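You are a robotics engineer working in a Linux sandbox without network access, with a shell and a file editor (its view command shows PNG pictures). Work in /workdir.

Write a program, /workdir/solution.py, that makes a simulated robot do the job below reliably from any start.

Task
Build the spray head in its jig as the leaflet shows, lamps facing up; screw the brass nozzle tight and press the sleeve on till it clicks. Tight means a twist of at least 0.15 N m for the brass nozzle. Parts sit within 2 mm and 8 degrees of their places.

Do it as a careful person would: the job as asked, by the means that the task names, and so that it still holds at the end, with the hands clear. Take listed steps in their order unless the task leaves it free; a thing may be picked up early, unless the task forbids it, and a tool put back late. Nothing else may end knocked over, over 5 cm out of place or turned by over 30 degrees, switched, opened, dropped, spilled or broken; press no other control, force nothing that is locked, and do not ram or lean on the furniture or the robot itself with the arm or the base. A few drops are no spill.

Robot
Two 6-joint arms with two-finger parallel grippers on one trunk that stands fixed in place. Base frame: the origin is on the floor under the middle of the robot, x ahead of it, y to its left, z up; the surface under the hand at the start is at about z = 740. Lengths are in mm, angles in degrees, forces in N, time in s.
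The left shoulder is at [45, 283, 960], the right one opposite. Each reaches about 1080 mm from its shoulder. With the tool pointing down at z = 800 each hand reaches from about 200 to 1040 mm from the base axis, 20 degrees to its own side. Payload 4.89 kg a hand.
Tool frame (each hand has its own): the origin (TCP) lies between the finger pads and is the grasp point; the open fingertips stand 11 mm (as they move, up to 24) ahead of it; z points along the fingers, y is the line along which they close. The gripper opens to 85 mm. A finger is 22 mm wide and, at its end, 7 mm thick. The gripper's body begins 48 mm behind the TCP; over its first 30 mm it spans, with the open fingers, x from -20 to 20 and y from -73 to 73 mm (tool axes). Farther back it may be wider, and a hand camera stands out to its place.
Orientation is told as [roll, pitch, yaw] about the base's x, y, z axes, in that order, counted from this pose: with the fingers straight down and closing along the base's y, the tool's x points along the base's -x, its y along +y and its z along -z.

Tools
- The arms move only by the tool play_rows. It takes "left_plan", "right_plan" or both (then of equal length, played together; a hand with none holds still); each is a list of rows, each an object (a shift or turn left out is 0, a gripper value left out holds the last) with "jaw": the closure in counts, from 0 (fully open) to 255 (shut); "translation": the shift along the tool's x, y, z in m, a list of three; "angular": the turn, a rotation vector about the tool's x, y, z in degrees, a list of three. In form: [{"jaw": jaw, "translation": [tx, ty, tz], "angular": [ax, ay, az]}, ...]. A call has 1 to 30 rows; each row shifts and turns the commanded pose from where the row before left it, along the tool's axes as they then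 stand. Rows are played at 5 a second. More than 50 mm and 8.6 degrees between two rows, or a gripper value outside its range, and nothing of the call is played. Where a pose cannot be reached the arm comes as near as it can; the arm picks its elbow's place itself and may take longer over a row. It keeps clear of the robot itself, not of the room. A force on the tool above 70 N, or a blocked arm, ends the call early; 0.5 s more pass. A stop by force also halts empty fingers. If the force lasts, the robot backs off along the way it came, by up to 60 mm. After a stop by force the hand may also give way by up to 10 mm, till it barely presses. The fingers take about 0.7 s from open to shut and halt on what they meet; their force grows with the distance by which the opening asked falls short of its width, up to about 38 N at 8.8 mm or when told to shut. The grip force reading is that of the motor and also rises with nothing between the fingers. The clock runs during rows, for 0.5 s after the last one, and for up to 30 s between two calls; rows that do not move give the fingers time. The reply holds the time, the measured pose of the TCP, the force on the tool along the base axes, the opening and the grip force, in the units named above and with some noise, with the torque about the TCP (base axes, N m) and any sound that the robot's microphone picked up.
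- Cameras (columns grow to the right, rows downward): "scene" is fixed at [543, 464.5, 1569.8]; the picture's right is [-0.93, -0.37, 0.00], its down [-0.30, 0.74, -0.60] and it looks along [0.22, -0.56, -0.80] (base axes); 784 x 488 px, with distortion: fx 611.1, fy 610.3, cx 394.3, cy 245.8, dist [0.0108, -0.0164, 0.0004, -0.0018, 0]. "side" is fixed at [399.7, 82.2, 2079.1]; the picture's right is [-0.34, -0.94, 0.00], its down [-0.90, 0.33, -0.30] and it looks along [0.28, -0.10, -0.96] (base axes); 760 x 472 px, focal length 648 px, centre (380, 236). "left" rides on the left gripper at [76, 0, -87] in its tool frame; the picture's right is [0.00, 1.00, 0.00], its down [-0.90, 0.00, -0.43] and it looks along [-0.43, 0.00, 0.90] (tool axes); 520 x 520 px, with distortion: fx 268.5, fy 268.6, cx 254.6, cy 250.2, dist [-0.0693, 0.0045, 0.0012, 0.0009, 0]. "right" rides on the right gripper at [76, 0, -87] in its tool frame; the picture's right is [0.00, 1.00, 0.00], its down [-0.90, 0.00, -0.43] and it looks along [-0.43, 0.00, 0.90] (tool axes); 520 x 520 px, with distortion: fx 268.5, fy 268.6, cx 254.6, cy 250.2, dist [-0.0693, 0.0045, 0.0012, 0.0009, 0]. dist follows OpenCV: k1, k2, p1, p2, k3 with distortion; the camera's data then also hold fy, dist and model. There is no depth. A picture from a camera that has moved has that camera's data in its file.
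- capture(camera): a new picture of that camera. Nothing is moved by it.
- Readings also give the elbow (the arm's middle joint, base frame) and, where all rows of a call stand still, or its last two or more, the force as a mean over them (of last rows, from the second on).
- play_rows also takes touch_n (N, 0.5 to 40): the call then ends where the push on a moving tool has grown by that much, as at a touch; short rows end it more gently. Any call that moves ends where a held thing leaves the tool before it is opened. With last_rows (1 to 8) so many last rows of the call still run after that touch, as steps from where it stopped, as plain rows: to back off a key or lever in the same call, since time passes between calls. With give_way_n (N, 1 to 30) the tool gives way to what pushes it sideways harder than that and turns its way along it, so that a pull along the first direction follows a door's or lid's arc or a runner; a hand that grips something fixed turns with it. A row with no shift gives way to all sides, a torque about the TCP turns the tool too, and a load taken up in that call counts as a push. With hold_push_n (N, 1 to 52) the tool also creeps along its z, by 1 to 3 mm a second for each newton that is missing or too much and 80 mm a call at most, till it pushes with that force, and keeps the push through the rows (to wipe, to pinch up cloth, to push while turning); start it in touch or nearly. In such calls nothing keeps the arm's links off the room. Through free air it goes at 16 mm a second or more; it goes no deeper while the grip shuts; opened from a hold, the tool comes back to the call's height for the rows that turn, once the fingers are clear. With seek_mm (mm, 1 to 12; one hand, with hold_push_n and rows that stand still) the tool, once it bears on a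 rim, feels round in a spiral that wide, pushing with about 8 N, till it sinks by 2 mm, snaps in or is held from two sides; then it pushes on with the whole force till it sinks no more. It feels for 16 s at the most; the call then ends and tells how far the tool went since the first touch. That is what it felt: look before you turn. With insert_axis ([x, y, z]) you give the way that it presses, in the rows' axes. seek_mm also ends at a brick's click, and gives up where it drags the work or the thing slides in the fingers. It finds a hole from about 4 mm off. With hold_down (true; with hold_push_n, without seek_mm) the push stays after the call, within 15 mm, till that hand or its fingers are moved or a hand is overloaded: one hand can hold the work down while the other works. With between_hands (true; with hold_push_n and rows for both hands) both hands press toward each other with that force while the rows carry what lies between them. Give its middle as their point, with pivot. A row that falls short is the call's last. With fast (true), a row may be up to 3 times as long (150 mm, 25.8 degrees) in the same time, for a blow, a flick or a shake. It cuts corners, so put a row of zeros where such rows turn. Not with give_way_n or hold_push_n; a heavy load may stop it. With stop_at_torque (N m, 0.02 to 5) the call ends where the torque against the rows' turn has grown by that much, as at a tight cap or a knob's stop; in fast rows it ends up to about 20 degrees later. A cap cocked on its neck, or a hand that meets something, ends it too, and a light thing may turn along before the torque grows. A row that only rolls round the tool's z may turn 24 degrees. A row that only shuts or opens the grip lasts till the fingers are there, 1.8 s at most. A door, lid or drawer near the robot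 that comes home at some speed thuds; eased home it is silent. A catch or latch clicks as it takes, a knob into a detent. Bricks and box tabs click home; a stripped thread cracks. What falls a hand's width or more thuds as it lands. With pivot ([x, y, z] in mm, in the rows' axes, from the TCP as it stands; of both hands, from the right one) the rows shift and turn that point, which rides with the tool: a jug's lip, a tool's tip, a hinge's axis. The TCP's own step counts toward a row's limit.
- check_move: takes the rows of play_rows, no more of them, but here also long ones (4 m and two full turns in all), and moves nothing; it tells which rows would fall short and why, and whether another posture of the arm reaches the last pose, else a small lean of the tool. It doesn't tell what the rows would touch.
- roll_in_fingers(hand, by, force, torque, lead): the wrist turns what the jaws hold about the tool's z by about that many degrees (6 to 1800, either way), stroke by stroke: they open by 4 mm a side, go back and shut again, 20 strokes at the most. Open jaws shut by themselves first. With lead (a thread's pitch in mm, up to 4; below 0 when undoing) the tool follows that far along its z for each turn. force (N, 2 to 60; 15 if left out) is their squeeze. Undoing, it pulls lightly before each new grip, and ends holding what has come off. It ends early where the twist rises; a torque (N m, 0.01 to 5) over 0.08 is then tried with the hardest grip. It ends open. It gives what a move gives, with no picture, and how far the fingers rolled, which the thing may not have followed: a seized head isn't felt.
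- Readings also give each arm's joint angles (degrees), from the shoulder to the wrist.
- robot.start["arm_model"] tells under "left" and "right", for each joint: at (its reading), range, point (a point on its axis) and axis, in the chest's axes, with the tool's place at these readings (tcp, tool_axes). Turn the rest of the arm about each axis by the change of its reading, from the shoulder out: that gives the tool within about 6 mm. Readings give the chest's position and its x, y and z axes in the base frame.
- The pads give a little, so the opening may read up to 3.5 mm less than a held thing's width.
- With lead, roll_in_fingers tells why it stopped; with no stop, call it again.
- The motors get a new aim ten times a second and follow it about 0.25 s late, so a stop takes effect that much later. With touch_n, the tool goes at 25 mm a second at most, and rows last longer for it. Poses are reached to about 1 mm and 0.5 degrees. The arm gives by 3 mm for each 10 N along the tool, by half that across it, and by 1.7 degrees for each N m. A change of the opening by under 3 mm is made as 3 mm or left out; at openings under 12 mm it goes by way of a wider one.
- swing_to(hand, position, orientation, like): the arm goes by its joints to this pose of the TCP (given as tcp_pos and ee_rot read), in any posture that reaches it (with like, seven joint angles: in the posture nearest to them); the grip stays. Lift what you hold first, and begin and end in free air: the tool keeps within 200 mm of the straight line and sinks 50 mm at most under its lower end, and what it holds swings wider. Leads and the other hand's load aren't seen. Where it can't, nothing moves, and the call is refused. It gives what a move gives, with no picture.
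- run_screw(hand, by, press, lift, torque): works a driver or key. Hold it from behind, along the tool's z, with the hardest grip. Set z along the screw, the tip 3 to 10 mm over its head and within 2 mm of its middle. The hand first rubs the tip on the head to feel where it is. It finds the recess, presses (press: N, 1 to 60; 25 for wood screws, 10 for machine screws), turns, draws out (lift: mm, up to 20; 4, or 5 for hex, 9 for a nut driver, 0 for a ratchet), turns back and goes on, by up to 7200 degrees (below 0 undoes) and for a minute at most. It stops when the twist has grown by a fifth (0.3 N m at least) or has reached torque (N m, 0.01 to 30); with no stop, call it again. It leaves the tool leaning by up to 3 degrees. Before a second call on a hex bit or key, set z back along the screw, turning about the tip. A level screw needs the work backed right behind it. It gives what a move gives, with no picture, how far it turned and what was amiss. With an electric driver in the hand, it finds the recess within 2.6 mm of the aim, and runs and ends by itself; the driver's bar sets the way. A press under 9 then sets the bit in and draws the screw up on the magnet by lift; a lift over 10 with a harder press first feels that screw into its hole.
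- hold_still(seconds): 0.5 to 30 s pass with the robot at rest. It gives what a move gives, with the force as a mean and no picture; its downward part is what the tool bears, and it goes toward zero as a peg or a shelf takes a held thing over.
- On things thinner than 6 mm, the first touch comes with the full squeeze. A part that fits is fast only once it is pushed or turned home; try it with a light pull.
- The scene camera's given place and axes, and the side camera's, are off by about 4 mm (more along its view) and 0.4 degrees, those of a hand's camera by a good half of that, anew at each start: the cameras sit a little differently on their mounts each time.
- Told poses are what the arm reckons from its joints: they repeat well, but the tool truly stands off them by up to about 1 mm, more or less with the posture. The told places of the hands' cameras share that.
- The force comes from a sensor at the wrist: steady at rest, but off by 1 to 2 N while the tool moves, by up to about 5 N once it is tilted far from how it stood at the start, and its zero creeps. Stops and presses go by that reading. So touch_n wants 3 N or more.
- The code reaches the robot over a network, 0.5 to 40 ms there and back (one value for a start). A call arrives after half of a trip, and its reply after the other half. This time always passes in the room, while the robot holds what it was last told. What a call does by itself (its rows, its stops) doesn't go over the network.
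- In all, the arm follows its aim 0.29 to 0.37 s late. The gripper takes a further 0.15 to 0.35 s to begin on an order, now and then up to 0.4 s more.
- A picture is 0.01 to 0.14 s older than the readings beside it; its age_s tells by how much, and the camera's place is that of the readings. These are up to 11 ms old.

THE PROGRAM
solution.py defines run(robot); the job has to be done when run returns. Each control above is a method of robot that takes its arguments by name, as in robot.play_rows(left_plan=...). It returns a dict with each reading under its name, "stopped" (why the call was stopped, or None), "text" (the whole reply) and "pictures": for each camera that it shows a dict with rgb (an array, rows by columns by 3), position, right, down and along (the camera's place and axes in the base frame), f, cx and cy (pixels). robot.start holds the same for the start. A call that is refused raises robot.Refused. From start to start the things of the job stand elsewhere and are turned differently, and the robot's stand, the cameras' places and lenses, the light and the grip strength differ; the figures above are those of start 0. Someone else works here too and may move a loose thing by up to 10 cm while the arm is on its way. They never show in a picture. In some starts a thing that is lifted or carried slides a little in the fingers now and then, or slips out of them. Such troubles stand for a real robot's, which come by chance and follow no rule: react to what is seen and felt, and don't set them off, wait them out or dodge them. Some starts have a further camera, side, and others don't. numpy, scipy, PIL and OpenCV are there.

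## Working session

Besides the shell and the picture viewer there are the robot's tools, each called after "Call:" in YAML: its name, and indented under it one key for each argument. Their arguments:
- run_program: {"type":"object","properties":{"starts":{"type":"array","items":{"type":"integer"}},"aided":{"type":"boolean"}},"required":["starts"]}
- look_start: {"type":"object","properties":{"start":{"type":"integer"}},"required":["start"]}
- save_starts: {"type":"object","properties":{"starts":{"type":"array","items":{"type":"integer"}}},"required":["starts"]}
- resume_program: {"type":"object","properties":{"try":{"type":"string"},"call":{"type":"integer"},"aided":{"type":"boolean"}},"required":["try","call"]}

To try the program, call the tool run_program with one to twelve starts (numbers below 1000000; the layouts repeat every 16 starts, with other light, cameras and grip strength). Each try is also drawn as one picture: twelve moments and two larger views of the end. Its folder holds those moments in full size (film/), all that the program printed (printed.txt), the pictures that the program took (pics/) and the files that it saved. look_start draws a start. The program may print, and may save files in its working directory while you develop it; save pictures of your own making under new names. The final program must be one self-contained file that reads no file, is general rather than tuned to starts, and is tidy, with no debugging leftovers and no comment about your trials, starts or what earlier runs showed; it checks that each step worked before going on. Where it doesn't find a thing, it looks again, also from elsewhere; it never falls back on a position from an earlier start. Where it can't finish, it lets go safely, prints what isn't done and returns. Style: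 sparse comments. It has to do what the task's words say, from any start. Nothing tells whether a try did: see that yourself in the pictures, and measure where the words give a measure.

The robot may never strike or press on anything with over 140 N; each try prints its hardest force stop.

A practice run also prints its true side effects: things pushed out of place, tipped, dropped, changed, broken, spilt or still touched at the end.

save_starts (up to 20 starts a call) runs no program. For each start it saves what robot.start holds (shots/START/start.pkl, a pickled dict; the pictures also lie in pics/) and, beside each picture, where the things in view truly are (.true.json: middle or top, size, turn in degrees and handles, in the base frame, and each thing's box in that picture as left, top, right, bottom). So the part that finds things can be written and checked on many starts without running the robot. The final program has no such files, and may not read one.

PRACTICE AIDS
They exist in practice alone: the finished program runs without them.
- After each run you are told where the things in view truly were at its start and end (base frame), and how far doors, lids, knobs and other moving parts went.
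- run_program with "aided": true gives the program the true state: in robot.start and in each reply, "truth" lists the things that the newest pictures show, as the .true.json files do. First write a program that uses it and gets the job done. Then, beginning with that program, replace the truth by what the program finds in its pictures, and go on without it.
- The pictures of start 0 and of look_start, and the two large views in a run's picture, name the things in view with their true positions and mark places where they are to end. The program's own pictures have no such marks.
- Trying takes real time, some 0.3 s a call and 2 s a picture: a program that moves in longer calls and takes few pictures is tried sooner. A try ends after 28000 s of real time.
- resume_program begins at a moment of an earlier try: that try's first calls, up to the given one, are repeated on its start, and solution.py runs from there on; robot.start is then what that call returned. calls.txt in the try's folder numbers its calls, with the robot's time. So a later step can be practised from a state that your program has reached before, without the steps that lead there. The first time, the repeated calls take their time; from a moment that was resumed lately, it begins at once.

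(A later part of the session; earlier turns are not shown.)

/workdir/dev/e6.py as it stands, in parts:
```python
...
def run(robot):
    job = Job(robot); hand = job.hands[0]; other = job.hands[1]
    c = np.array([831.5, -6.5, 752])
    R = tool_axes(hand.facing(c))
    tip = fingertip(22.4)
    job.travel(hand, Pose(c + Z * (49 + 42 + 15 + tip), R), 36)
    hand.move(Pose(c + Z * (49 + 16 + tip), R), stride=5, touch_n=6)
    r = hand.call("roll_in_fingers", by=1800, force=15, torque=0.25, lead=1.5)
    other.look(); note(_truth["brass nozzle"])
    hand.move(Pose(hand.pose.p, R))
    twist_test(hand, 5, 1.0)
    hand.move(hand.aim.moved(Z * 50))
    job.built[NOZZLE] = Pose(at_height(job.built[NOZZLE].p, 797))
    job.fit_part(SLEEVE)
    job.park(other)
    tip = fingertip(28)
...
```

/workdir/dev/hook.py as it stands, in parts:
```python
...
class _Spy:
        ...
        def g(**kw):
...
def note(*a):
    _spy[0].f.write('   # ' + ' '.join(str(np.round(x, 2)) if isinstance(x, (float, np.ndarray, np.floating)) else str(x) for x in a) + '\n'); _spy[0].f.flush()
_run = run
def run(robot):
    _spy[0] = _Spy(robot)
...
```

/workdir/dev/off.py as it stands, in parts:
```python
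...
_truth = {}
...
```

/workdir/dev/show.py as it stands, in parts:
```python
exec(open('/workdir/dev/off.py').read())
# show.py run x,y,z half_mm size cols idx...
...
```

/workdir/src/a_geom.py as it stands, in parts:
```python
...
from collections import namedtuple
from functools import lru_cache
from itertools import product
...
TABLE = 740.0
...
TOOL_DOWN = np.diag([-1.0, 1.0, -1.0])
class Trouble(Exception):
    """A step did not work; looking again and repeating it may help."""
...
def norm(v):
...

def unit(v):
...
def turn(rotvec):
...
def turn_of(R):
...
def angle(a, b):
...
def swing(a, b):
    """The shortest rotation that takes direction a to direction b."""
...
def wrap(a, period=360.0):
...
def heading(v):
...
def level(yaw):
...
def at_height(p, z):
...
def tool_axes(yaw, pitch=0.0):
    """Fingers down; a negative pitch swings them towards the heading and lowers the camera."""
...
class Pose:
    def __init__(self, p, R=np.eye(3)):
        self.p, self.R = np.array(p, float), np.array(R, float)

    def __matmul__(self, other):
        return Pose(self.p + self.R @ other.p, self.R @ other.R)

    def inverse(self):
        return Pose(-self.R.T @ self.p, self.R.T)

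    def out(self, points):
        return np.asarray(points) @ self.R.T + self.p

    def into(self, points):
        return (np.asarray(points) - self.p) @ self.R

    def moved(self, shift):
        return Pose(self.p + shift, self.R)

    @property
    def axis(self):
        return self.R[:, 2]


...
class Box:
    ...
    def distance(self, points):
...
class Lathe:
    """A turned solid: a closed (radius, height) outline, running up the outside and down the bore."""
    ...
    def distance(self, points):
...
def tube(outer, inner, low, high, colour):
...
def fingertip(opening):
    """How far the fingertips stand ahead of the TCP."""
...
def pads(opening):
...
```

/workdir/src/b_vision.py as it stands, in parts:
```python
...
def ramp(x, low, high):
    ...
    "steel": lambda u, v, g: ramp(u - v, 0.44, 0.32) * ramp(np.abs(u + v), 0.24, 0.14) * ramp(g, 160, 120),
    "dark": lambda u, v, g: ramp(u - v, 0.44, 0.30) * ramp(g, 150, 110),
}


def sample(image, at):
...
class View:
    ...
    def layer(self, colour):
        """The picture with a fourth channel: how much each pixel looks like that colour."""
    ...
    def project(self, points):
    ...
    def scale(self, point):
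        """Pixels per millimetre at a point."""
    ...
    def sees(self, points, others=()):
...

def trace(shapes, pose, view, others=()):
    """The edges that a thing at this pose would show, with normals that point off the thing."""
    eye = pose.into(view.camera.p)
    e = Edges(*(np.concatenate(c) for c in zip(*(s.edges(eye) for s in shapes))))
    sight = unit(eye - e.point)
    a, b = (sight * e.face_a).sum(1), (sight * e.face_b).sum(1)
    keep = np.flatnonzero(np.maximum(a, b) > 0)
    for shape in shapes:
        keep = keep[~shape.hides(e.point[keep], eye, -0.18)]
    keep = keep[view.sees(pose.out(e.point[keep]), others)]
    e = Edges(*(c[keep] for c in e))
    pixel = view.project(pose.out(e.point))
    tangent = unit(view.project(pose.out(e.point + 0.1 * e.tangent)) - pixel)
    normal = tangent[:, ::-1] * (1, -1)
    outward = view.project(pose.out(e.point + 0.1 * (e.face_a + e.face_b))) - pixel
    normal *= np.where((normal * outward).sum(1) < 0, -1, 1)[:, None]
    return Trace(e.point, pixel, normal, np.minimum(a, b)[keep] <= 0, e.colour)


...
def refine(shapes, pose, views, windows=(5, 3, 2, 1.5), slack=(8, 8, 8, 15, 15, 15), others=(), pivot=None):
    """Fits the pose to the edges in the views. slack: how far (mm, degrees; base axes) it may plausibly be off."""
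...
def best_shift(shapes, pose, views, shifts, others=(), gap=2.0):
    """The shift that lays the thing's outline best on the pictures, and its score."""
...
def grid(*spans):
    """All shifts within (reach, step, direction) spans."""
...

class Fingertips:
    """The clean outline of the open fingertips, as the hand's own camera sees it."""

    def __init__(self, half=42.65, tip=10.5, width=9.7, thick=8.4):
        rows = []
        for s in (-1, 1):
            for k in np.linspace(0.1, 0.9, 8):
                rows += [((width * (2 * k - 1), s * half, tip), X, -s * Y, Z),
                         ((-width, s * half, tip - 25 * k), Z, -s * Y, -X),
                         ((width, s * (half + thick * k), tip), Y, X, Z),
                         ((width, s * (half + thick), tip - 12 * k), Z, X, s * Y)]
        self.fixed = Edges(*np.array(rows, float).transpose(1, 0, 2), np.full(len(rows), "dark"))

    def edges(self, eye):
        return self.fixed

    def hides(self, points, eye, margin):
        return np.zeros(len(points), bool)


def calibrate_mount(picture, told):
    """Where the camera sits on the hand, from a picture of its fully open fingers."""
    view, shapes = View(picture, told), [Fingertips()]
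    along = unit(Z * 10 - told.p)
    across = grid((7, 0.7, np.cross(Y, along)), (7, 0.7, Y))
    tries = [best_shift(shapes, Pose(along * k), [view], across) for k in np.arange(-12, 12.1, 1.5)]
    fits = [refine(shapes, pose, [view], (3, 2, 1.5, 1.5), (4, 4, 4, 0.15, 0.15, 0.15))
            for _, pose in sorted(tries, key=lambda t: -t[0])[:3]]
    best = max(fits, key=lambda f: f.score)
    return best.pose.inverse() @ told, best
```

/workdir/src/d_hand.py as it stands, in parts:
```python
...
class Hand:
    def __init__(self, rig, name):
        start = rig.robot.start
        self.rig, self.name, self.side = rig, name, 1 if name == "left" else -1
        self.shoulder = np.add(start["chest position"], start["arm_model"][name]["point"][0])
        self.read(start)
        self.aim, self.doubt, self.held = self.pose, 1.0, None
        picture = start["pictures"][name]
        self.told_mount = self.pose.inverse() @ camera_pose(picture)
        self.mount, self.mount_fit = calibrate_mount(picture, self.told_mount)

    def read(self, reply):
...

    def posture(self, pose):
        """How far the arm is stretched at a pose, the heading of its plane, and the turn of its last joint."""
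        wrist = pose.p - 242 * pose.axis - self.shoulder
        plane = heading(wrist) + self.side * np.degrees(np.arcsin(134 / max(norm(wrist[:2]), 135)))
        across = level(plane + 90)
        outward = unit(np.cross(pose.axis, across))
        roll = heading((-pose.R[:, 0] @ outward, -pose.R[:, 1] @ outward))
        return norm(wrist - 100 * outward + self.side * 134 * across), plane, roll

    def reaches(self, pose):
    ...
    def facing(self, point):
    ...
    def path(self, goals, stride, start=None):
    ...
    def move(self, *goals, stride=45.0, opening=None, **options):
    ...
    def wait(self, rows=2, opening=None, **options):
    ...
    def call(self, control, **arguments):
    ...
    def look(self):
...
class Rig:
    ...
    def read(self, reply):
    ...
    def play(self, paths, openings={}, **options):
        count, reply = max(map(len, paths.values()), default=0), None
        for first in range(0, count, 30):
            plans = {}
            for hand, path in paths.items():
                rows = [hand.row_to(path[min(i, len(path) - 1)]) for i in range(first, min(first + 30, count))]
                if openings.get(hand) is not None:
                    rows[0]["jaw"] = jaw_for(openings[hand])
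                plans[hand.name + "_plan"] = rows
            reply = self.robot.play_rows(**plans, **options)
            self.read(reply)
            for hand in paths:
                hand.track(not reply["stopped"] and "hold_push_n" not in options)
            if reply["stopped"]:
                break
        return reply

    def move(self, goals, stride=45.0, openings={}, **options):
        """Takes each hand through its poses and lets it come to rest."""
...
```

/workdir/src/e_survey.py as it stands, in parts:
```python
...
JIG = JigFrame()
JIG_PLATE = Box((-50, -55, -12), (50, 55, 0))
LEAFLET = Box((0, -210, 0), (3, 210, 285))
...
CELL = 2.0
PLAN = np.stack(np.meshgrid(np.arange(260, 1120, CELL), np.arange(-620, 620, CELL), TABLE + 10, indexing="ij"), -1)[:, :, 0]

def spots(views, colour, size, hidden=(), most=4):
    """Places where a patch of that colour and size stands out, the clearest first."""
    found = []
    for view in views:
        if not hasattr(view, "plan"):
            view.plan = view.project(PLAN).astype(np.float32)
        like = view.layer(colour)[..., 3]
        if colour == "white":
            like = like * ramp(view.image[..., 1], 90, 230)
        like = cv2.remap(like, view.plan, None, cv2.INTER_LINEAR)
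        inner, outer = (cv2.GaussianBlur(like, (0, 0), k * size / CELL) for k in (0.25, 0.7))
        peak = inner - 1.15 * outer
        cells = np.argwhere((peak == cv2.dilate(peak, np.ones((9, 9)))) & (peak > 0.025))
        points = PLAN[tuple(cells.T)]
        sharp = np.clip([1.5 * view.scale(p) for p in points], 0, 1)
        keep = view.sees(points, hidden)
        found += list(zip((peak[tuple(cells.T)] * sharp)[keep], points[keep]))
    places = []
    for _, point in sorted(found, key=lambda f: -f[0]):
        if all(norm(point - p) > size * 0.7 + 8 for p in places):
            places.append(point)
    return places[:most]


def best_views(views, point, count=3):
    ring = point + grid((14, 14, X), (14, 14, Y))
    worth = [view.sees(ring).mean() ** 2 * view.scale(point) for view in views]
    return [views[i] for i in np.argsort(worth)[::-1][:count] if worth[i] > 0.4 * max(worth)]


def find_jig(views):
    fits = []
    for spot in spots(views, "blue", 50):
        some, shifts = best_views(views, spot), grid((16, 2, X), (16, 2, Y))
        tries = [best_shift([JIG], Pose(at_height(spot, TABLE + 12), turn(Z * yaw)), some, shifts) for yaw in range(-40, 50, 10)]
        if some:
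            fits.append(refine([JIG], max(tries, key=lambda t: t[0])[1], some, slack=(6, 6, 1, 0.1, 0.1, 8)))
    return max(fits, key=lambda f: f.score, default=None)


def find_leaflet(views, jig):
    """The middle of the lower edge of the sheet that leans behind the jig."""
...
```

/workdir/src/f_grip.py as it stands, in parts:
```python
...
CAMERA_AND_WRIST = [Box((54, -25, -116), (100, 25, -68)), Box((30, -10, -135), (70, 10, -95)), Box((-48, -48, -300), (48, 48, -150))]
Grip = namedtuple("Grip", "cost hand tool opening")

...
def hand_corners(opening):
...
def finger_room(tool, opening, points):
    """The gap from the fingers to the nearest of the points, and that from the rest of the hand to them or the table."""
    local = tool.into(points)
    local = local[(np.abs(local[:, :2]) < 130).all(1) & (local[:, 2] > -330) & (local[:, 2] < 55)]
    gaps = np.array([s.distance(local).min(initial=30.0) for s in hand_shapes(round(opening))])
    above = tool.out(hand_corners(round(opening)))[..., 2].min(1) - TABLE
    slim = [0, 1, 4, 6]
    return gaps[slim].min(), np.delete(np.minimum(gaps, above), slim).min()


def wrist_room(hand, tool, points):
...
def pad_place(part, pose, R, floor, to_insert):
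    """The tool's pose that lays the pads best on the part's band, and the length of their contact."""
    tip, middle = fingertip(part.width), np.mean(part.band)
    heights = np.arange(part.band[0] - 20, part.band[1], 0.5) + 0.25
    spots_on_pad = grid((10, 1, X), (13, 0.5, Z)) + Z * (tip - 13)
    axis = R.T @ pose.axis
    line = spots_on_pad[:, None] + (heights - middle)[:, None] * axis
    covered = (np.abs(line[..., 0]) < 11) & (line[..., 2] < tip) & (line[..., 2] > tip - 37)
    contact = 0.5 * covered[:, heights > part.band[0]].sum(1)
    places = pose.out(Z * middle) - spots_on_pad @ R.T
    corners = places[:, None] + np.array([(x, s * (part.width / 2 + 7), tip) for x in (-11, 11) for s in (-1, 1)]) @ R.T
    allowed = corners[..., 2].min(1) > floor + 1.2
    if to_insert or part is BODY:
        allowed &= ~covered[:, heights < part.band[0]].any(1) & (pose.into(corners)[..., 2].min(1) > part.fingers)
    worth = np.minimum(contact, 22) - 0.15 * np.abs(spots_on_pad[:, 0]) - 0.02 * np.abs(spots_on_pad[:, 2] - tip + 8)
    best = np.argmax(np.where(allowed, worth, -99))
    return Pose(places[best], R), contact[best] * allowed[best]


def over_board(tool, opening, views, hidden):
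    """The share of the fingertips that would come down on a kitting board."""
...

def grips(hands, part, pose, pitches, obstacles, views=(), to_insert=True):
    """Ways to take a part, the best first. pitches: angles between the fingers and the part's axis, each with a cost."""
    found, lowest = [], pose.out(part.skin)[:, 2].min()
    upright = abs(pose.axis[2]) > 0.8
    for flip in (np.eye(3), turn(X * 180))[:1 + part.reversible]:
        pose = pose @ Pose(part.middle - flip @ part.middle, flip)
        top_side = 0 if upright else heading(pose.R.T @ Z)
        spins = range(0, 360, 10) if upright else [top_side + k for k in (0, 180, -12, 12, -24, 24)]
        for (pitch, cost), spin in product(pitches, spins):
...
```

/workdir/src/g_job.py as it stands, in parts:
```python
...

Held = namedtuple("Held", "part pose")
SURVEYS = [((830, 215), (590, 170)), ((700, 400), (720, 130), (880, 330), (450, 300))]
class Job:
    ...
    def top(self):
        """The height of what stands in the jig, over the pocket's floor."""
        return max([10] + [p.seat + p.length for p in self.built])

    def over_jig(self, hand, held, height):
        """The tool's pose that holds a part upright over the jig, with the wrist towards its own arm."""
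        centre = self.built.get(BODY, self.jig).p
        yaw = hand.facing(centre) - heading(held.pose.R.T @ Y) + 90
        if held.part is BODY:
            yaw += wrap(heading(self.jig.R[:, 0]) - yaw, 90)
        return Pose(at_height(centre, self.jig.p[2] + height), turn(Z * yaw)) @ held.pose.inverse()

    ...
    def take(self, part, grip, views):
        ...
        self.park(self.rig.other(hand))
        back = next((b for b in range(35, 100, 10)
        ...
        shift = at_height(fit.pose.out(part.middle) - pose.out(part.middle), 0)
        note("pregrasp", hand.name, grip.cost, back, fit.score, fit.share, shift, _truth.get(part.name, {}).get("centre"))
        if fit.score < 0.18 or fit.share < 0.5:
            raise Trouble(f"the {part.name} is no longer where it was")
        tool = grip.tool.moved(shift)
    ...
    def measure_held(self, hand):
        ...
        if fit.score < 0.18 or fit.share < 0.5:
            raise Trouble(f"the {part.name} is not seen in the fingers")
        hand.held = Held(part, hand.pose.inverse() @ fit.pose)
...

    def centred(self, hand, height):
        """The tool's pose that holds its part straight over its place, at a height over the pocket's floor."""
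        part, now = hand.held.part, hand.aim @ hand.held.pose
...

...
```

View /tmp/b.png

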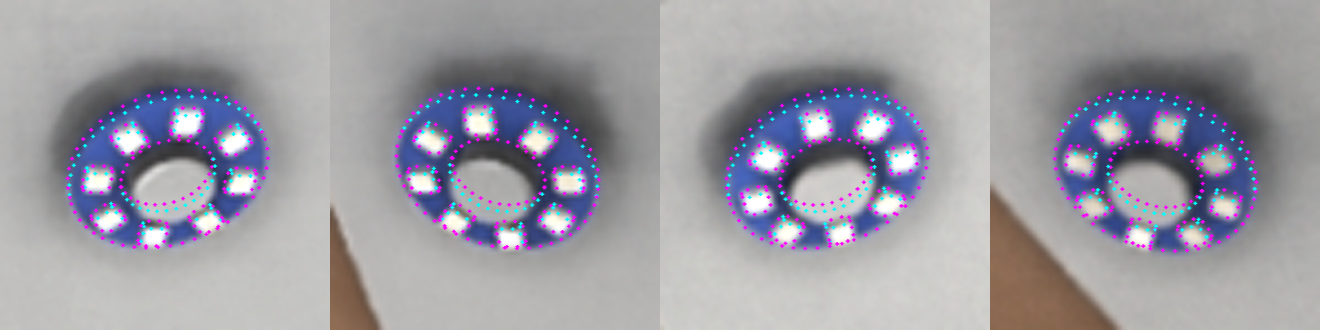

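```bash
cd /workdir; cp -r src /tmp/src_old
python3 - <<'E'
import re
def sub(f, a, b):
    s=open(f).read(); assert s.count(a)==1,(f,a,s.count(a)); open(f,'w').write(s.replace(a,b))
f='src/b_vision.py'
sub(f,'''    "dark": lambda u, v, g: ramp(u - v, 0.44, 0.30) * ramp(g, 150, 110),
''','''    "dark": lambda u, v, g: ramp(u - v, 0.44, 0.30) * ramp(g, 150, 110),
    "table": lambda u, v, g: ramp(u - v, 0.34, 0.42) * ramp(np.abs(u + v), 0.18, 0.12) * ramp(g, 150, 135),
''')
sub(f,'''    best = max(fits, key=lambda f: f.score)
    return best.pose.inverse() @ told, best''','''    best = max(fits, key=lambda f: f.score)
    return (best.pose.inverse() @ told).moved(OUTLINE_OFFSET) if best.share > 0.5 else told''')
sub(f,'''class Fingertips:''','''OUTLINE_OFFSET = np.array([-1.0, 0.4, -0.2])


class Fingertips:''')
f='src/d_hand.py'
sub(f,'self.mount, self.mount_fit = calibrate_mount','self.mount = calibrate_mount')
sub(f,'''    def posture(self, pose):''','''    def lost_its_part(self):
        return self.held is not None and self.opening < self.held.part.width - 5

    def posture(self, pose):''')
sub(f,'''            if reply["stopped"]:
                break''','''            if any(hand.lost_its_part() for hand in self.hands):
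                raise Trouble("a part slipped out of the fingers")
            if reply["stopped"]:
                break''')
f='src/f_grip.py'
sub(f,'allowed = corners[..., 2].min(1) > floor + 1.2','allowed = corners[..., 2].min(1) > floor + (-0.7 if part is LAMP else 1.2)')
s=open(f).read()
s=s[:s.index('def grips(')]+'''def grip_cost(hand, tool, opening, obstacles):
    """How tight and awkward it is to bring an open hand to a pose; None where it cannot be done."""
    slim, bulk = np.min([finger_room(tool @ Pose(-Z * back), opening, obstacles) for back in (0, 25, 55)], axis=0)
    wrist = wrist_room(hand, tool, obstacles)
    if slim < 0.5 or bulk < 4 or wrist < 5:
        return None
    stretch, _, roll = hand.posture(tool)
    tight = 1.5 * max(0, 5 - slim) ** 2 + 0.3 * max(0, 16 - bulk) ** 1.5 + 0.2 * max(0, 30 - wrist)
    return tight + 25 * abs(tool.R[2, 1]) + abs(roll) / 40 + 0.1 * max(0, stretch - 760) + max(0, -hand.side * tool.p[1]) / 25


def grips(hands, part, pose, pitches, obstacles, views=(), to_insert=True):
    """Ways to take a part. pitches: angles between the fingers and the part's axis, each with a cost."""
    found, lowest = [], pose.out(part.skin)[:, 2].min()
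    floors = [TABLE + h for h in FLOORS if lowest - 5 < TABLE + h < lowest + 9] or [lowest - 5]
    for flip in (np.eye(3), turn(X * 180))[:1 + part.reversible]:
        pose = pose @ Pose(part.middle - flip @ part.middle, flip)
        spins = range(0, 360, 10)
        if not stands(pose):
            spins = [heading(pose.R.T @ Z) + side + k for side in (0, 180) for k in (0, -12, 12, -24, 24)]
        for (pitch, cost), spin in product(pitches, spins):
            R = pose.R @ tool_axes(spin, pitch)
            for floor in floors if R[2, 2] < -0.4 else ():
                tool, contact = pad_place(part, pose, R, floor, to_insert)
                able = [h for h in hands if h.reaches(tool) and h.reaches(tool @ Pose(-Z * 60))]
                if contact < 2.5 or not able:
                    break
                board = min(1, over_board(tool, part.width + 10, views, [(part.round, pose)])) if floor == TABLE else 0
                hand = min(able, key=lambda h: norm(h.shoulder - tool.p)) if stands(pose) and len(able) > 1 and not to_insert else None
                ways = []
                for hand, play in product([hand] if hand else able, (16, 9)):
                    extra = grip_cost(hand, tool, part.width + play, obstacles)
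                    if extra is not None:
                        ways.append(Grip(cost + extra + 25 * board + 24 / contact + (16 - play) * 0.4, hand, tool, part.width + play))
                found += ways
                if ways and not board:
                    break
    return found
'''
s=s.replace('''                hand = min(able, key=lambda h: norm(h.shoulder - tool.p)) if stands(pose) and len(able) > 1 and not to_insert else None
''','').replace("product([hand] if hand else able, (16, 9))","product(able, (16, 9))")
open(f,'w').write(s)
E
cat > src/c_parts.py <<'E'


# ---------------------------------------------------------------- the parts

class Part:
    """Its frame has the origin under its lower end and z up its axis, as it is assembled.

    band: the stretch to grip, of the given width; fingers: the lowest that a finger may reach beside it.
    Heights over the pocket's floor: entry, where the close fit begins; guided, from where it finds its own way;
    rest, where it comes to lie. period: the turn after which it looks the same, unless it is round.
    """

    def __init__(self, name, colour, shapes, length, radius, band, width, fingers, entry, guided, rest,
                 reversible=False, period=None):
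        self.name, self.colour, self.shapes, self.length, self.radius = name, colour, shapes, length, radius
        self.band, self.width, self.fingers = band, width, fingers
        self.entry, self.guided, self.rest = entry, guided, rest
        self.reversible, self.period = reversible, period
        self.middle = Z * length / 2
        self.round = [s for s in shapes if isinstance(s, Lathe)]
        profile = np.concatenate([np.linspace(s.outline[:-1], s.outline[1:], 5).reshape(-1, 2) for s in self.round])
        self.skin = np.unique(np.round([level(a) * r + Z * h for r, h in profile for a in range(0, 360, 30)]), axis=0)

    def placed(self, middle, axis):
        R = swing(Z, axis)
        return Pose(middle - R @ self.middle, R)


BODY = Part("head body", "white",
            [Box((-11, -11, 0), (11, 11, 14), "white"),
             Lathe([(0, 14), (18.5, 14), (18.5, 21), (16.2, 21), (16.2, 30.8), (7, 30.8), (7, 56), (4.5, 56),
                    (4.5, 34), (0, 34)], "white")],
            56, 18.5, band=(35, 56), width=14, fingers=33.5, entry=10, guided=4, rest=0, period=90)
LAMP = Part("lamp ring", "blue",
            [tube(16, 7.6, 0, 1.7, "blue")] + [Box((9.8, -2, 1.7), (13.8, 2, 3.6), "white", 45 * k) for k in range(8)],
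            3.6, 16, band=(-1.5, 3.6), width=32, fingers=-6, entry=56, guided=42, rest=31, period=45)
LENS = Part("lens ring", "mint", [tube(16, 7.8, 0, 9, "mint")],
            9, 16, band=(1, 9), width=32, fingers=-3, entry=56, guided=43, rest=35, reversible=True)
STRAINER = Part("strainer", "green",
                [Lathe([(0, 0), (4, 0), (4, 15), (0, 15)], "steel"),
                 Lathe([(0, 15), (6, 15), (6, 25), (3, 25), (3, 17), (0, 17)], "green")],
                25, 6, band=(17, 25), width=12, fingers=6, entry=56, guided=48, rest=41)
CORE = Part("swirl core", "red", [Lathe([(0, 0), (2.4, 0), (2.4, 6), (6, 6), (6, 15), (3.6, 18), (0, 18)], "red")],
            18, 6, band=(8, 15), width=12, fingers=-3, entry=66, guided=63, rest=60)
NOZZLE = Part("brass nozzle", "gold",
              [Lathe([(7.6, 0), (11.1, 0), (11.1, 37), (2, 42), (0, 42), (0, 35), (7.6, 35)], "gold")],
              42, 11.3, band=(14, 37), width=22.4, fingers=7, entry=56, guided=52, rest=49)
SLEEVE = Part("head sleeve", "white", [tube(19, 16.6, 0, 52, "white")],
              52, 19, band=(20, 52), width=38, fingers=13, entry=44, guided=27, rest=22.8, reversible=True)
PARTS = [BODY, LAMP, LENS, STRAINER, CORE, NOZZLE, SLEEVE]
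NOZZLE_HOME, NOZZLE_LEAD, NOZZLE_TWIST = 45.0, 1.5, 0.25
FLOORS = (0, 8, 12, 22)  # over the table: itself, a kitting board, the jig's plate and its frame


def stands(pose):
    return abs(pose.axis[2]) > 0.8


def resting_axes(part):
    """The directions in which a loose part's axis may point, each with the height of its middle."""
    ways = [(Z, part.length / 2)]
    if part is not LAMP:
        ways += [] if part.reversible else [(-Z, part.length / 2)]
        for yaw, rise in product(range(0, 180 if part.reversible else 360, 15), (0, 14, -14)):
            ways.append((turn(Z * yaw) @ turn(Y * -rise) @ X, part.radius + (3 if rise else 0)))
    if part.length < part.radius:
        ways += [(turn(level(yaw) * 25) @ Z, 7 + part.length / 2) for yaw in range(0, 360, 45)]
    return ways


def locate(part, views, near, reach, others, by_jig=False):
    """The best fit of a loose part that lies within reach of a point."""
    step = max(1.6 / np.mean([v.scale(near) for v in views]), reach / 9)
    gap = max(2.0, 0.8 * step * views[0].scale(near))
    floors = (0, 4, 8, 12, 18, 22) if part.length < part.radius else FLOORS[:4 if by_jig else 2]
    shifts = np.concatenate([grid((reach, step, X), (reach, step, Y)) + Z * f for f in floors])
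    tries = [best_shift(part.round, part.placed(at_height(near, TABLE + h), axis), views, shifts, others, gap)
             for axis, h in resting_axes(part)]
    picked = []
    for _, pose in sorted(tries, key=lambda t: -t[0]):
        if len(picked) < 5 and all(angle(pose.axis, p.axis) > 22 for p in picked):
            picked.append(pose)
    return best_fit(refine(part.round, pose, views, (6, 4, 3, 2, 1.5), others=others, pivot=part.middle) for pose in picked)


def with_its_turn(part, pose, views):
    """Adds what the round outline does not tell: how the foot is turned, or on which side the lamps are and where."""
    if part is BODY:
        slack = (1, 1, 1, *(1 + 9 * np.abs(pose.axis)))
        return best_fit(refine(part.shapes, pose.spun(yaw), views, (3, 2, 1.5), slack) for yaw in range(0, 90, 15)).pose
    if part is not LAMP:
        return pose
    over = Pose(Z * LAMP.round[0].high, turn(X * 180))
    if pose.into(views[0].camera.p)[2] < 0:
        pose = pose @ over
    t = np.radians(np.arange(0, 360, 3.75))
    ring, waves = pose.out(np.c_[11.8 * np.cos(t), 11.8 * np.sin(t), 0 * t + 3.4]), []
    for view in views:
        seen = view.sees(ring)
        if seen.sum() > 30:
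            light = np.log(sample(view.image, view.project(ring))[seen, 1] + 8)
            waves.append(((light - light.mean()) * np.exp(8j * t[seen])).mean())
    wave = max(waves, key=abs, default=0)
    note("  lamps", abs(wave))
    return pose.spun(np.degrees(np.angle(wave)) / 8) if abs(wave) > 0.09 else pose @ over
E
python3 - <<'E'
def sub(f, a, b):
    s=open(f).read(); assert s.count(a)==1,(f,a,s.count(a)); open(f,'w').write(s.replace(a,b))
sub('/workdir/src/a_geom.py','''    @property
    def axis''','''    def spun(self, degrees):
        return Pose(self.p, self.R @ turn(Z * degrees))

    @property
    def axis''')
sub('/workdir/src/b_vision.py','''def trace(shapes''','''def best_fit(fits):
    return max(fits, key=lambda f: f.score, default=None)


def trace(shapes''')
sub('/workdir/src/b_vision.py','''    fits = [refine(shapes, pose, [view], (3, 2, 1.5, 1.5), (4, 4, 4, 0.15, 0.15, 0.15))
            for _, pose in sorted(tries, key=lambda t: -t[0])[:3]]
    best = max(fits, key=lambda f: f.score)
''','''    best = best_fit(refine(shapes, pose, [view], (3, 2, 1.5, 1.5), (4, 4, 4, 0.15, 0.15, 0.15))
                    for _, pose in sorted(tries, key=lambda t: -t[0])[:3])
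''')
sub('/workdir/src/e_survey.py','''    return max(fits, key=lambda f: f.score, default=None)''','''    return best_fit(fits)''')
sub('/workdir/src/e_survey.py','''def spots(views, colour''','''def from_above(view, image):
    if not hasattr(view, "plan"):
        view.plan = view.project(PLAN).astype(np.float32)
    return cv2.remap(image, view.plan, None, cv2.INTER_LINEAR)


def spots(views, colour''')
sub('/workdir/src/e_survey.py','''        if not hasattr(view, "plan"):
            view.plan = view.project(PLAN).astype(np.float32)
        like = view''','''        like = view''')
sub('/workdir/src/e_survey.py','''        like = cv2.remap(like, view.plan, None, cv2.INTER_LINEAR)
''','''        like = from_above(view, like)
''')
sub('/workdir/src/e_survey.py','''def best_views(''','''def bare_spot(views, obstacles, wish):
    """A place near the wished one with bare table all round."""
    bare = np.max([from_above(v, cv2.blur(v.layer("table")[..., 3], (3, 3))) for v in views], axis=0) > 0.5
    bare = cv2.medianBlur(bare.astype(np.uint8), 5)
    cells = np.round((obstacles[:, :2] - PLAN[0, 0, :2]) / CELL).astype(int)
    bare[tuple(np.clip(cells, 0, np.array(bare.shape) - 1).T)] = 0
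    room = cv2.distanceTransform(np.pad(bare, 1), cv2.DIST_L2, 3)[1:-1, 1:-1] * CELL
    worth = np.minimum(room, 95) - 0.2 * norm(PLAN - wish)
    return at_height(PLAN[np.unravel_index(np.argmax(worth), worth.shape)], TABLE)


def best_views(''')
E
rm src/g_job.py
cat > src/g_bench.py <<'E'


# ---------------------------------------------------------------- moving about and looking

SURVEYS = [((830, 215), (590, 170)), ((700, 400), (720, 130), (880, 330), (450, 300))]


class Bench:
    """What is known of the things on the table, and the ways to move among them."""

    def __init__(self, robot):
        self.rig = Rig(robot)
        self.hands = self.rig.hands
        self.jig = self.leaflet = None
        self.loose, self.built, self.overview = {}, {}, []

    def nearest(self, point):
        return min(self.hands, key=lambda h: norm(h.shoulder - point))

    def obstacles(self, without=None):
        sheet = grid((210, 12, Y), (144, 12, Z)) + Z * 144
        plate, frame = grid((50, 5, X), (55, 5, Y)), grid((26, 4.3, X), (26, 4.3, Y)) + Z * 10
        cloud = [self.leaflet.out(sheet), self.jig.out(plate), self.jig.out(frame)]
        cloud += [pose.out(part.skin) for part, pose in {**self.loose, **self.built}.items() if part is not without]
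        return np.concatenate(cloud)

    def stack(self):
        return [(p.round, pose) for p, pose in self.built.items()] + [([JIG], self.jig)]

    def fixtures(self):
        return [([LEAFLET], self.leaflet), ([JIG_PLATE], self.jig)] + self.stack()

    def room(self, hand, tool, points, opening):
        gap = min(*finger_room(tool, opening, points), wrist_room(hand, tool, points))
        gap = min(gap, tool.out(hand_corners(round(opening)))[..., 2].min() - TABLE - 25)
        if hand.held:
            part, pose = hand.held.part, tool @ hand.held.pose
            local = pose.into(points)
            gap = min(gap, pose.out(part.skin)[:, 2].min() - TABLE - 25, *(s.distance(local).min() for s in part.round))
        return gap

    def route(self, hand, goal, opening=None):
        """The lowest clear way to a pose: up, across and down."""
        points, start = self.obstacles(), hand.aim
        opening = max(hand.opening, opening or 0)
        for height in range(int(min(start.p[2], goal.p[2])), 1100, 15):
            ends = [Pose(at_height(p.p, max(height, p.p[2])), p.R) for p in (start, goal)]
            if all(self.room(hand, p, points, opening) > 14 for p in [ends[0]] + hand.path(ends[1:], 25, ends[0])):
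                return ends + [goal]
        raise Trouble(f"no clear way for the {hand.name} arm")

    def travel(self, hand, goal, opening=None):
        up, *rest = self.route(hand, goal, opening)
        if opening and opening > hand.opening + 3 and up.p[2] > hand.aim.p[2] + 5:
            hand.move(up)
        reply = hand.move(up, *rest, opening=opening)
        if reply["stopped"] or norm(hand.pose.p - goal.p) > 8:
            raise Trouble(f"the {hand.name} arm did not get to its place")

    def park(self, hand):
        home = Pose((470, 400 * hand.side, 980), tool_axes(0))
        if norm(hand.pose.p - home.p) > 20:
            self.travel(hand, home, 85.3)

    def look_from(self, hand, tool):
        """Takes an open hand to the nearest pose, drawn back and up from this one, that is free and within reach."""
        points, back = self.obstacles(), unit(at_height(hand.shoulder - tool.p, 0))
        for rise, away in sorted(product(range(0, 121, 20), range(0, 181, 20)), key=sum):
            pose = tool.moved(back * away + Z * rise)
            if hand.reaches(pose) and self.room(hand, pose, points, 85) > 18:
                return self.travel(hand, pose, 85.3)
        raise Trouble("no place to look from")

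    def survey(self, stations):
        views = []
        self.rig.move({h: [Pose(at_height(h.aim.p, 1000), h.aim.R)] for h in self.hands if h.aim.p[2] < 960})
        for x, y in stations:
            self.rig.move({h: [Pose((x, y * h.side, 1030 if x > 850 else 1000), tool_axes(0))] for h in self.hands},
                          openings=dict.fromkeys(self.hands, 85.3))
            views += [h.look() for h in self.hands]
        self.overview = views
        if self.jig is None:
            fit = find_jig(views)
            if fit is None or fit.share < 0.7:
                return
            self.jig = Pose(at_height(fit.pose.p, TABLE + 12), turn(Z * heading(fit.pose.R[:, 0])))
            self.leaflet = find_leaflet(views, self.jig)
            note("jig", self.jig.p, fit.score, "leaflet", self.leaflet.p)
        for part in PARTS:
            if part not in self.built:
                self.search(part, views)

    def locate(self, part, views, spot, reach):
        return locate(part, views, spot, reach, self.fixtures(), norm((spot - self.jig.p)[:2]) < 80)

    def search(self, part, views):
        """Looks for a part all over the views."""
        fits = []
        for spot in spots(views, part.colour, 2 * part.radius, self.fixtures(), 5 if part.colour == "white" else 3):
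            some = best_views(views, spot)
            if some:
                fits.append(self.locate(part, some, spot, 22))
                if fits[-1].score > 0.36 and fits[-1].share > 0.8 and part.colour != "white":
                    break
        best = best_fit(fits)
        note("search", part.name, [(round(f.score, 2), round(f.share, 2)) for f in fits], best and _err(part, best.pose))
        self.loose.pop(part, None)
        if best and best.score > 0.15:
            self.loose[part] = best.pose

    def inspect(self, part):
        """Looks closely, from two sides, where the part was last seen. Gives the views if it is there."""
        spot = self.loose[part].out(part.middle)
        hand = self.nearest(spot)
        self.park(self.rig.other(hand))
        yaw, views = hand.facing(spot), []
        for side in sorted((-60, 60), key=lambda s: norm(spot + s * level(yaw + 90) - hand.pose.p)):
            place = at_height(spot - 20 * level(yaw) + side * level(yaw + 90), TABLE + 115)
            self.look_from(hand, Pose(place, tool_axes(yaw, -20)))
            views.append(hand.look())
        fit = self.locate(part, views, spot, 12)
        note("inspect", part.name, hand.name, fit.score, fit.share, _err(part, fit.pose), yaw)
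        if fit.score < 0.22 or fit.share < 0.6:
            return self.search(part, views)
        self.loose[part] = with_its_turn(part, fit.pose, views)
        return views

    def find(self, part):
        surveys = iter(SURVEYS * 2)
        for misses in range(12):
            if part in self.loose and misses % 4 < 3:
                views = self.inspect(part)
                if views:
                    return views
            elif stations := next(surveys, None):
                self.survey(stations)
        raise Trouble(f"the {part.name} is nowhere to be seen")

    def watch(self, hand, height):
        """Brings the other hand's camera to look across the working hand's own."""
        watcher = self.rig.other(hand)
        yaw = heading(hand.aim.R[:, 1]) - 90 + 85 * hand.side
        R = tool_axes(yaw, -35)
        eye = self.jig.p + Z * (height + 75) - 190 * level(yaw)
        self.look_from(watcher, Pose(eye - R @ watcher.mount.p, R))

    def sight(self, hand, mark, others=()):
        """A picture, and how far off it shows the mark: a built part, or with None the jig."""
        shapes, pose = (mark.round, self.built[mark]) if mark else ([JIG], self.jig)
        others = [s for s in self.stack() if s[1] is not pose] + list(others)
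        view = hand.look()
        shifts = grid((6, 0.7, view.camera.R[:, 0]), (6, 0.7, view.camera.R[:, 1]))
        _, near = best_shift(shapes, pose, [view], shifts, others)
        fit = refine(shapes, near, [view], (3, 2, 1.5, 1.5), (1.5, 1.5, 1.5, 0.02, 0.02, 0.02), others)
        seen = trace(shapes, fit.pose, view, others).point
        note("  sight", view.index, fit.score, fit.share, fit.count, fit.pose.p - pose.p)
        if fit.score < 0.15:
            raise Trouble("the work in the jig is not seen as it was left")
        return view, fit.pose.p - pose.p, unit(pose.out(seen.mean(0)) - view.camera.p)

    def register(self, hand, mark, others=()):
        """Corrects the known place of the work to where this hand sees it."""
        view, off, ray = self.sight(hand, mark, others)
        shift = off - ray * off[2] / min(ray[2], -0.7)
        view.camera = view.camera.moved(-Z * shift[2])
        self.jig = self.jig.moved(at_height(shift, 0))
        self.built = {part: pose.moved(at_height(shift, 0)) for part, pose in self.built.items()}
        return view

    def both_views(self, hand, mark, others):
        """Pictures from both hands that agree on the place of the mark."""
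        own = self.register(hand, mark, others)
        view, off, ray = self.sight(self.rig.other(hand), mark, others)
        view.camera = view.camera.moved(ray * (off @ ray) - off)
        return [own, view]
E
cat > src/h_job.py <<'E'


# ---------------------------------------------------------------- the job

Held = namedtuple("Held", "part pose")
NUDGES = [np.zeros(3)] * 2 + [0.5 * level(a) for a in (0, 120, 240)] + [0.9 * level(a) for a in (60, 180, 300)]


class Job(Bench):
    def __init__(self, robot):
        super().__init__(robot)
        self.unchecked = None
        self.failed_grips = []

    # ------------------------------------------------------------ taking and laying down

    def top(self):
        """The height of what stands in the jig, over the pocket's floor."""
        return max([10] + [pose.p[2] + part.length - self.jig.p[2] for part, pose in self.built.items()])

    def over_jig(self, hand, held, height):
        """The tool's pose that holds a part upright over the jig, with the wrist towards its own arm."""
        centre = self.built.get(BODY, self.jig).p
        yaw = hand.facing(centre) - heading(held.pose.R.T @ Y) + 90
        if held.part.period:
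            yaw += wrap(heading(self.jig.R[:, 0]) - yaw, held.part.period)
        return Pose(at_height(centre, self.jig.p[2] + height), turn(Z * yaw)) @ held.pose.inverse()

    def holding(self, part, tool):
        """How a loose part would sit in a hand; one that fits both ways up has its upper end towards the wrist."""
        inside = tool.inverse() @ self.loose[part]
        if part.reversible and inside.axis[2] > 0:
            inside = inside @ Pose(2 * part.middle, turn(X * 180))
        return Held(part, inside)

    def best_grip(self, found):
        def cost(grip):
            return grip.cost + 12 * sum(norm(grip.tool.p - t.p) < 12 and norm(turn_of(grip.tool.R @ t.R.T)) < 22
                                        for t in self.failed_grips)
        return min((g._replace(cost=cost(g)) for g in found), key=lambda g: g.cost, default=None)

    def grip_to_fit(self, part, views):
        pose, points, found = self.loose[part], self.obstacles(part), []
        pitches = [(0, 0), (-12, 4), (-24, 8), (-36, 13)] if stands(pose) else [(-45, 0), (-52, 2), (-38, 2), (-58, 5)]
        for grip in grips(self.hands, part, pose, pitches, points, views):
            ends = [self.over_jig(grip.hand, self.holding(part, grip.tool), h) for h in (part.rest, self.top() + 30)]
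            if all(grip.hand.reaches(end) for end in ends):
                askew = abs(wrap(heading(ends[0].R[:, 1]) - 90 - grip.hand.facing(self.jig.p)))
                found.append(grip._replace(cost=grip.cost + askew / 4))
        return self.best_grip(found)

    def grip_to_move(self, part, views):
        pose = self.loose[part]
        if not stands(pose):
            pitches = [(s * (90 + k), abs(k) / 8) for s in (-1, 1) for k in (0, -15, 15, -30, 30, -45, 45)]
        elif pose.axis[2] > 0 or part.reversible:
            pitches = [(k, abs(k) / 8) for k in (0, -15, 15, -30, 30, 45)]
        else:
            pitches = [(-118, 0), (180, 30)] if part is LAMP else [(-135, 0), (-127, 2), (180, 30)]
        return self.best_grip(grips(self.hands, part, pose, pitches, self.obstacles(part), views, to_insert=False))

    def take(self, part, grip):
        hand, pose, points = grip.hand, self.loose[part], self.obstacles()
        self.park(self.rig.other(hand))
        back = next((b for b in range(35, 100, 10) if self.room(hand, grip.tool @ Pose(-Z * b), points, grip.opening) > 6), 60)
        self.failed_grips.append(grip.tool)
        self.travel(hand, grip.tool @ Pose(-Z * back), grip.opening)
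        view = hand.look()
        _, near = best_shift(part.round, pose, [view], grid((5, 0.7, X), (5, 0.7, Y)), self.fixtures())
        fit = refine(part.round, near, [view], (3, 2, 1.5), (3, 3, 0.3, 1, 1, 2), self.fixtures(), part.middle)
        shift = at_height(fit.pose.out(part.middle) - pose.out(part.middle), 0)
        note("pregrasp", hand.name, grip.cost, back, fit.score, fit.share, shift, _err(part, pose.moved(shift)))
        if fit.score < 0.18 or fit.share < 0.5:
            raise Trouble(f"the {part.name} is no longer where it was")
        tool = grip.tool.moved(shift)
        self.loose[part] = pose.moved(shift)
        hand.move(tool @ Pose(-Z * back), tool, stride=5, touch_n=6)
        reached = tool.into(hand.pose.p)[2] > -3
        if reached:
            hand.wait(2, opening=0)
        note("gripped", hand.opening, hand.squeeze, tool.into(hand.pose.p)[2])
        if not reached or not -4.5 < hand.opening - part.width < 2.5:
            hand.wait(2, opening=grip.opening)
            hand.move(tool @ Pose(-Z * back), stride=15)
            raise Trouble(f"the fingers did not get hold of the {part.name}")
        inside = self.holding(part, hand.pose).pose
        hand.held = Held(part, inside.moved(-Y * inside.out(Z * np.mean(part.band))[1]))
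        del self.loose[part]
        self.unchecked = None
        hand.move(hand.aim.moved(Z * 30), stride=10)
        self.failed_grips.pop()

    def let_go(self, hand):
        part, hand.held = hand.held.part, None
        hand.wait(2, opening=part.width + 12)
        hand.move(hand.aim @ Pose(-Z * 55), stride=15)

    def set_down(self, hand):
        """Puts the held part on bare table: standing if the grip allows, else lying, or tipped so that it falls face up."""
        part, inside = hand.held
        rise = heading((TOOL_DOWN @ inside.axis)[::2])
        choices = [wrap(rise - goal) for goal in ((90, 14, 166) if part is LAMP else (90, 0, 180))]
        pitch = choices[0] if -46 < choices[0] < 55 else min(choices, key=abs)
        pitch = np.clip(pitch, -46 if part is LAMP or pitch == choices[0] else -33, 62)
        points = self.obstacles()
        spot = bare_spot(self.overview, points, np.array([560, 130 * hand.side, TABLE]))
        ways = []
        for yaw in hand.facing(spot) + np.array([90, -90, 60, -60, 120, -120]):
            tool = Pose((0, 0, 0), tool_axes(yaw, pitch))
            skin, corners = (tool @ inside).out(part.skin), tool.out(hand_corners(round(part.width)))[..., 2].min(1)
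            lowest = min(skin[:, 2].min(), corners.min() - 1.5, np.delete(corners, SLIM).min() - 8)
            tool = tool.moved(spot - at_height(skin.mean(0), lowest))
            cost = grip_cost(hand, tool, part.width + 12, points)
            if cost is not None and hand.reaches(tool) and hand.reaches(tool.moved(Z * 80)):
                ways.append((cost + 0.5 * len(ways), tool))
        if not ways:
            raise Trouble(f"no place to put the {part.name} down")
        tool = min(ways, key=lambda w: w[0])[1]
        note("set down", part.name, rise, pitch, spot)
        self.park(self.rig.other(hand))
        self.travel(hand, tool.moved(Z * 25))
        hand.move(tool, stride=3, touch_n=4)
        self.loose[part] = hand.pose @ inside
        self.let_go(hand)

    # ------------------------------------------------------------ fitting

    def guide(self, part):
        """The built part that this one goes on or into."""
        return {BODY: None, CORE: STRAINER}.get(part, BODY)

    def height(self, hand):
        return (hand.pose @ hand.held.pose).p[2] - self.jig.p[2]

    def measure_held(self, hand):
        """Where the held part is, seen against what it has to fit. It may have slid or swivelled between the pads."""
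        part, tool = hand.held.part, hand.pose
        guess = tool @ hand.held.pose
        views = self.both_views(hand, self.guide(part), [(part.round, guess)])
        pinch, stack = guess.out(Z * np.mean(part.band)), self.stack()
        shifts = grid((8, 1, tool.R[:, 0]), (2, 1, tool.R[:, 1]), (8, 1, tool.axis))
        tries = [best_shift(part.round, Pose(pinch, turn(tool.R[:, 1] * k)) @ guess.moved(-pinch), views, shifts, stack)
                 for k in (0, -8, 8, -16, 16, -26, 26)]
        starts = [guess] + [pose for _, pose in sorted(tries, key=lambda t: -t[0])[:2]]
        fit = best_fit(refine(part.shapes, pose, views, (4, 3, 2, 1.5, 1.5), (3, 3, 3, 4, 4, 4), stack, part.middle)
                       for pose in starts)
        note("  held", fit.score, fit.share, fit.count, "off", fit.pose.p - guess.p, turn_of(fit.pose.R @ guess.R.T), "rel", fit.pose.p - at_height(self.built.get(self.guide(part), self.jig).p, 752), fit.pose.axis[:2])
        if fit.score < 0.18 or fit.share < 0.5:
            raise Trouble(f"the {part.name} is not seen in the fingers")
        pose = fit.pose if part.period else Pose(fit.pose.p, swing(guess.axis, fit.pose.axis) @ guess.R)
        hand.held = Held(part, tool.inverse() @ pose)
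        return pose

    def centred(self, hand, height):
        """The tool's pose that holds its part straight over its place, at a height over the pocket's floor."""
        part, now = hand.held.part, hand.aim @ hand.held.pose
        R = swing(now.axis, Z) @ now.R
        if part.period:
            R = turn(Z * wrap(heading(self.jig.R[:, 0]) - heading(R[:, 0]), part.period)) @ R
        centre = self.built.get(self.guide(part), self.jig).p
        return Pose(at_height(centre, self.jig.p[2] + height), R) @ hand.held.pose.inverse()

    def lower(self, hand, height, nudge=0, stride=1.7):
        """Centres the held part and takes it straight down. Tells whether it went freely."""
        before = hand.force[2]
        goals = [self.centred(hand, h).moved(nudge) for h in (self.height(hand), height)]
        reply = hand.move(*goals, stride=stride, touch_n=5)
        note("  lowered", height, self.height(hand), hand.force[2] - before, bool(reply["stopped"]))
        return not reply["stopped"] and hand.force[2] - before < 3

    def insert(self, hand):
        part = hand.held.part
        self.travel(hand, self.over_jig(hand, hand.held, self.top() + 17))
        self.watch(hand, part.entry)
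        self.measure_held(hand)
        self.lower(hand, part.entry + 4, stride=4)
        for nudge in NUDGES:
            self.measure_held(hand)
            # The thin ring would swivel in the fingers before a catch is felt, so its start is checked by eye.
            if part is not LAMP or (self.lower(hand, part.entry - 2.2, nudge) and angle(self.measure_held(hand).axis, Z) < 5):
                self.lower(hand, part.rest - 1.5, nudge)
                if self.height(hand) < part.guided:
                    return
            note("  CAUGHT", part.name)
            hand.move(hand.aim.moved(Z * 6), stride=3)
        raise Trouble(f"the {part.name} does not go in")

    def face_work(self, hand, height):
        self.park(self.rig.other(hand))
        self.look_from(hand, Pose(self.jig.p + Z * (max(self.top(), height) + 65), tool_axes(hand.facing(self.jig.p))))
        self.watch(hand, height)

    def on_work(self, hand, part):
        """Looks for a part on the work: its fit, if it is there at any height, and the views."""
        mark = None if part is BODY else BODY
        guess = Pose(self.built.get(BODY, self.jig).p + Z * part.rest, self.jig.R)
        views = self.both_views(hand, mark, [(part.round, guess)])
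        span = (max(self.top(), part.entry) - part.rest + 8) / 2
        guess, stack = Pose(self.built.get(BODY, self.jig).p + Z * (part.rest + span - 6), self.jig.R), self.stack()
        shifts = grid((3, 1, X), (3, 1, Y), (span, 1, Z))
        leans = [np.zeros(3)] + [level(a) * 18 for a in range(0, 360, 45)]
        tries = [best_shift(part.round, Pose(guess.p, turn(lean) @ guess.R), views, shifts, stack) for lean in leans]
        starts = [tries[0][1]] + [pose for _, pose in sorted(tries[1:], key=lambda t: -t[0])[:2]]
        fit = best_fit(refine(part.round, pose, views, (3, 2, 1.5, 1.5), (2, 2, 2, 5, 5, 5), stack, part.middle) for pose in starts)
        note("  on work", part.name, fit.score, fit.share, fit.count, fit.pose.p - self.jig.p, fit.pose.axis[:2], _truth.get(part.name, {}).get("foot_top_z"), _truth.get(part.name, {}).get("tilt"), _truth.get(part.name, {}).get("yaw"))
        return (fit if fit.score > 0.22 and fit.share > 0.6 else None), views

    def check(self, hand, part):
        """Counts a part as built if it is seen in its place. Gives the views if it is seen on the work at all."""
        fit, views = self.on_work(hand, part)
        if fit is None:
            self.loose.setdefault(part, part.placed(at_height(self.jig.p - X * 45, TABLE + 20), Z))
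            return None
        if fit.pose.p[2] - self.jig.p[2] < part.rest + 2.5 and angle(fit.pose.axis, Z) < 8:
            self.built[part] = Pose(at_height(fit.pose.p, self.jig.p[2] + part.rest), self.jig.R)
            self.loose.pop(part, None)
            self.unchecked = None
        else:
            self.loose[part] = with_its_turn(part, fit.pose, views)
        return views

    def fit(self, part):
        views = None
        if self.unchecked is part:
            hand = self.nearest(self.jig.p)
            self.face_work(hand, part.entry)
            views = self.check(hand, part)
            if part in self.built:
                return
        for moves in range(4):
            views = views or self.find(part)
            grip = self.grip_to_fit(part, views)
            note("grip", grip and grip.cost)
            if grip and grip.cost < 30 + 15 * moves:
                break
            other = self.grip_to_move(part, views)
            note("move grip", other and other.cost)
            if grip and (not other or other.cost > grip.cost - 10):
                break
            if not other or moves == 3:
                raise Trouble(f"the {part.name} cannot be gripped where it lies")
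            self.take(part, other)
            self.set_down(other.hand)
            views = None
        self.take(part, grip)
        self.insert(grip.hand)
        self.unchecked = part
        self.let_go(grip.hand)
        self.check(grip.hand, part)
        if part not in self.built:
            raise Trouble(f"the {part.name} is not seen in its place")

    # ------------------------------------------------------------ fastening

    def come_down_on(self, part, opening, height):
        """Brings a hand's fingertips, centred on a built part, down to a height on it or to a touch."""
        hand = self.nearest(self.jig.p)
        self.park(self.rig.other(hand))
        R = tool_axes(hand.facing(self.jig.p))

        def tips_at(h):
            return Pose(self.built[part].p + Z * (h + fingertip(opening)), R)
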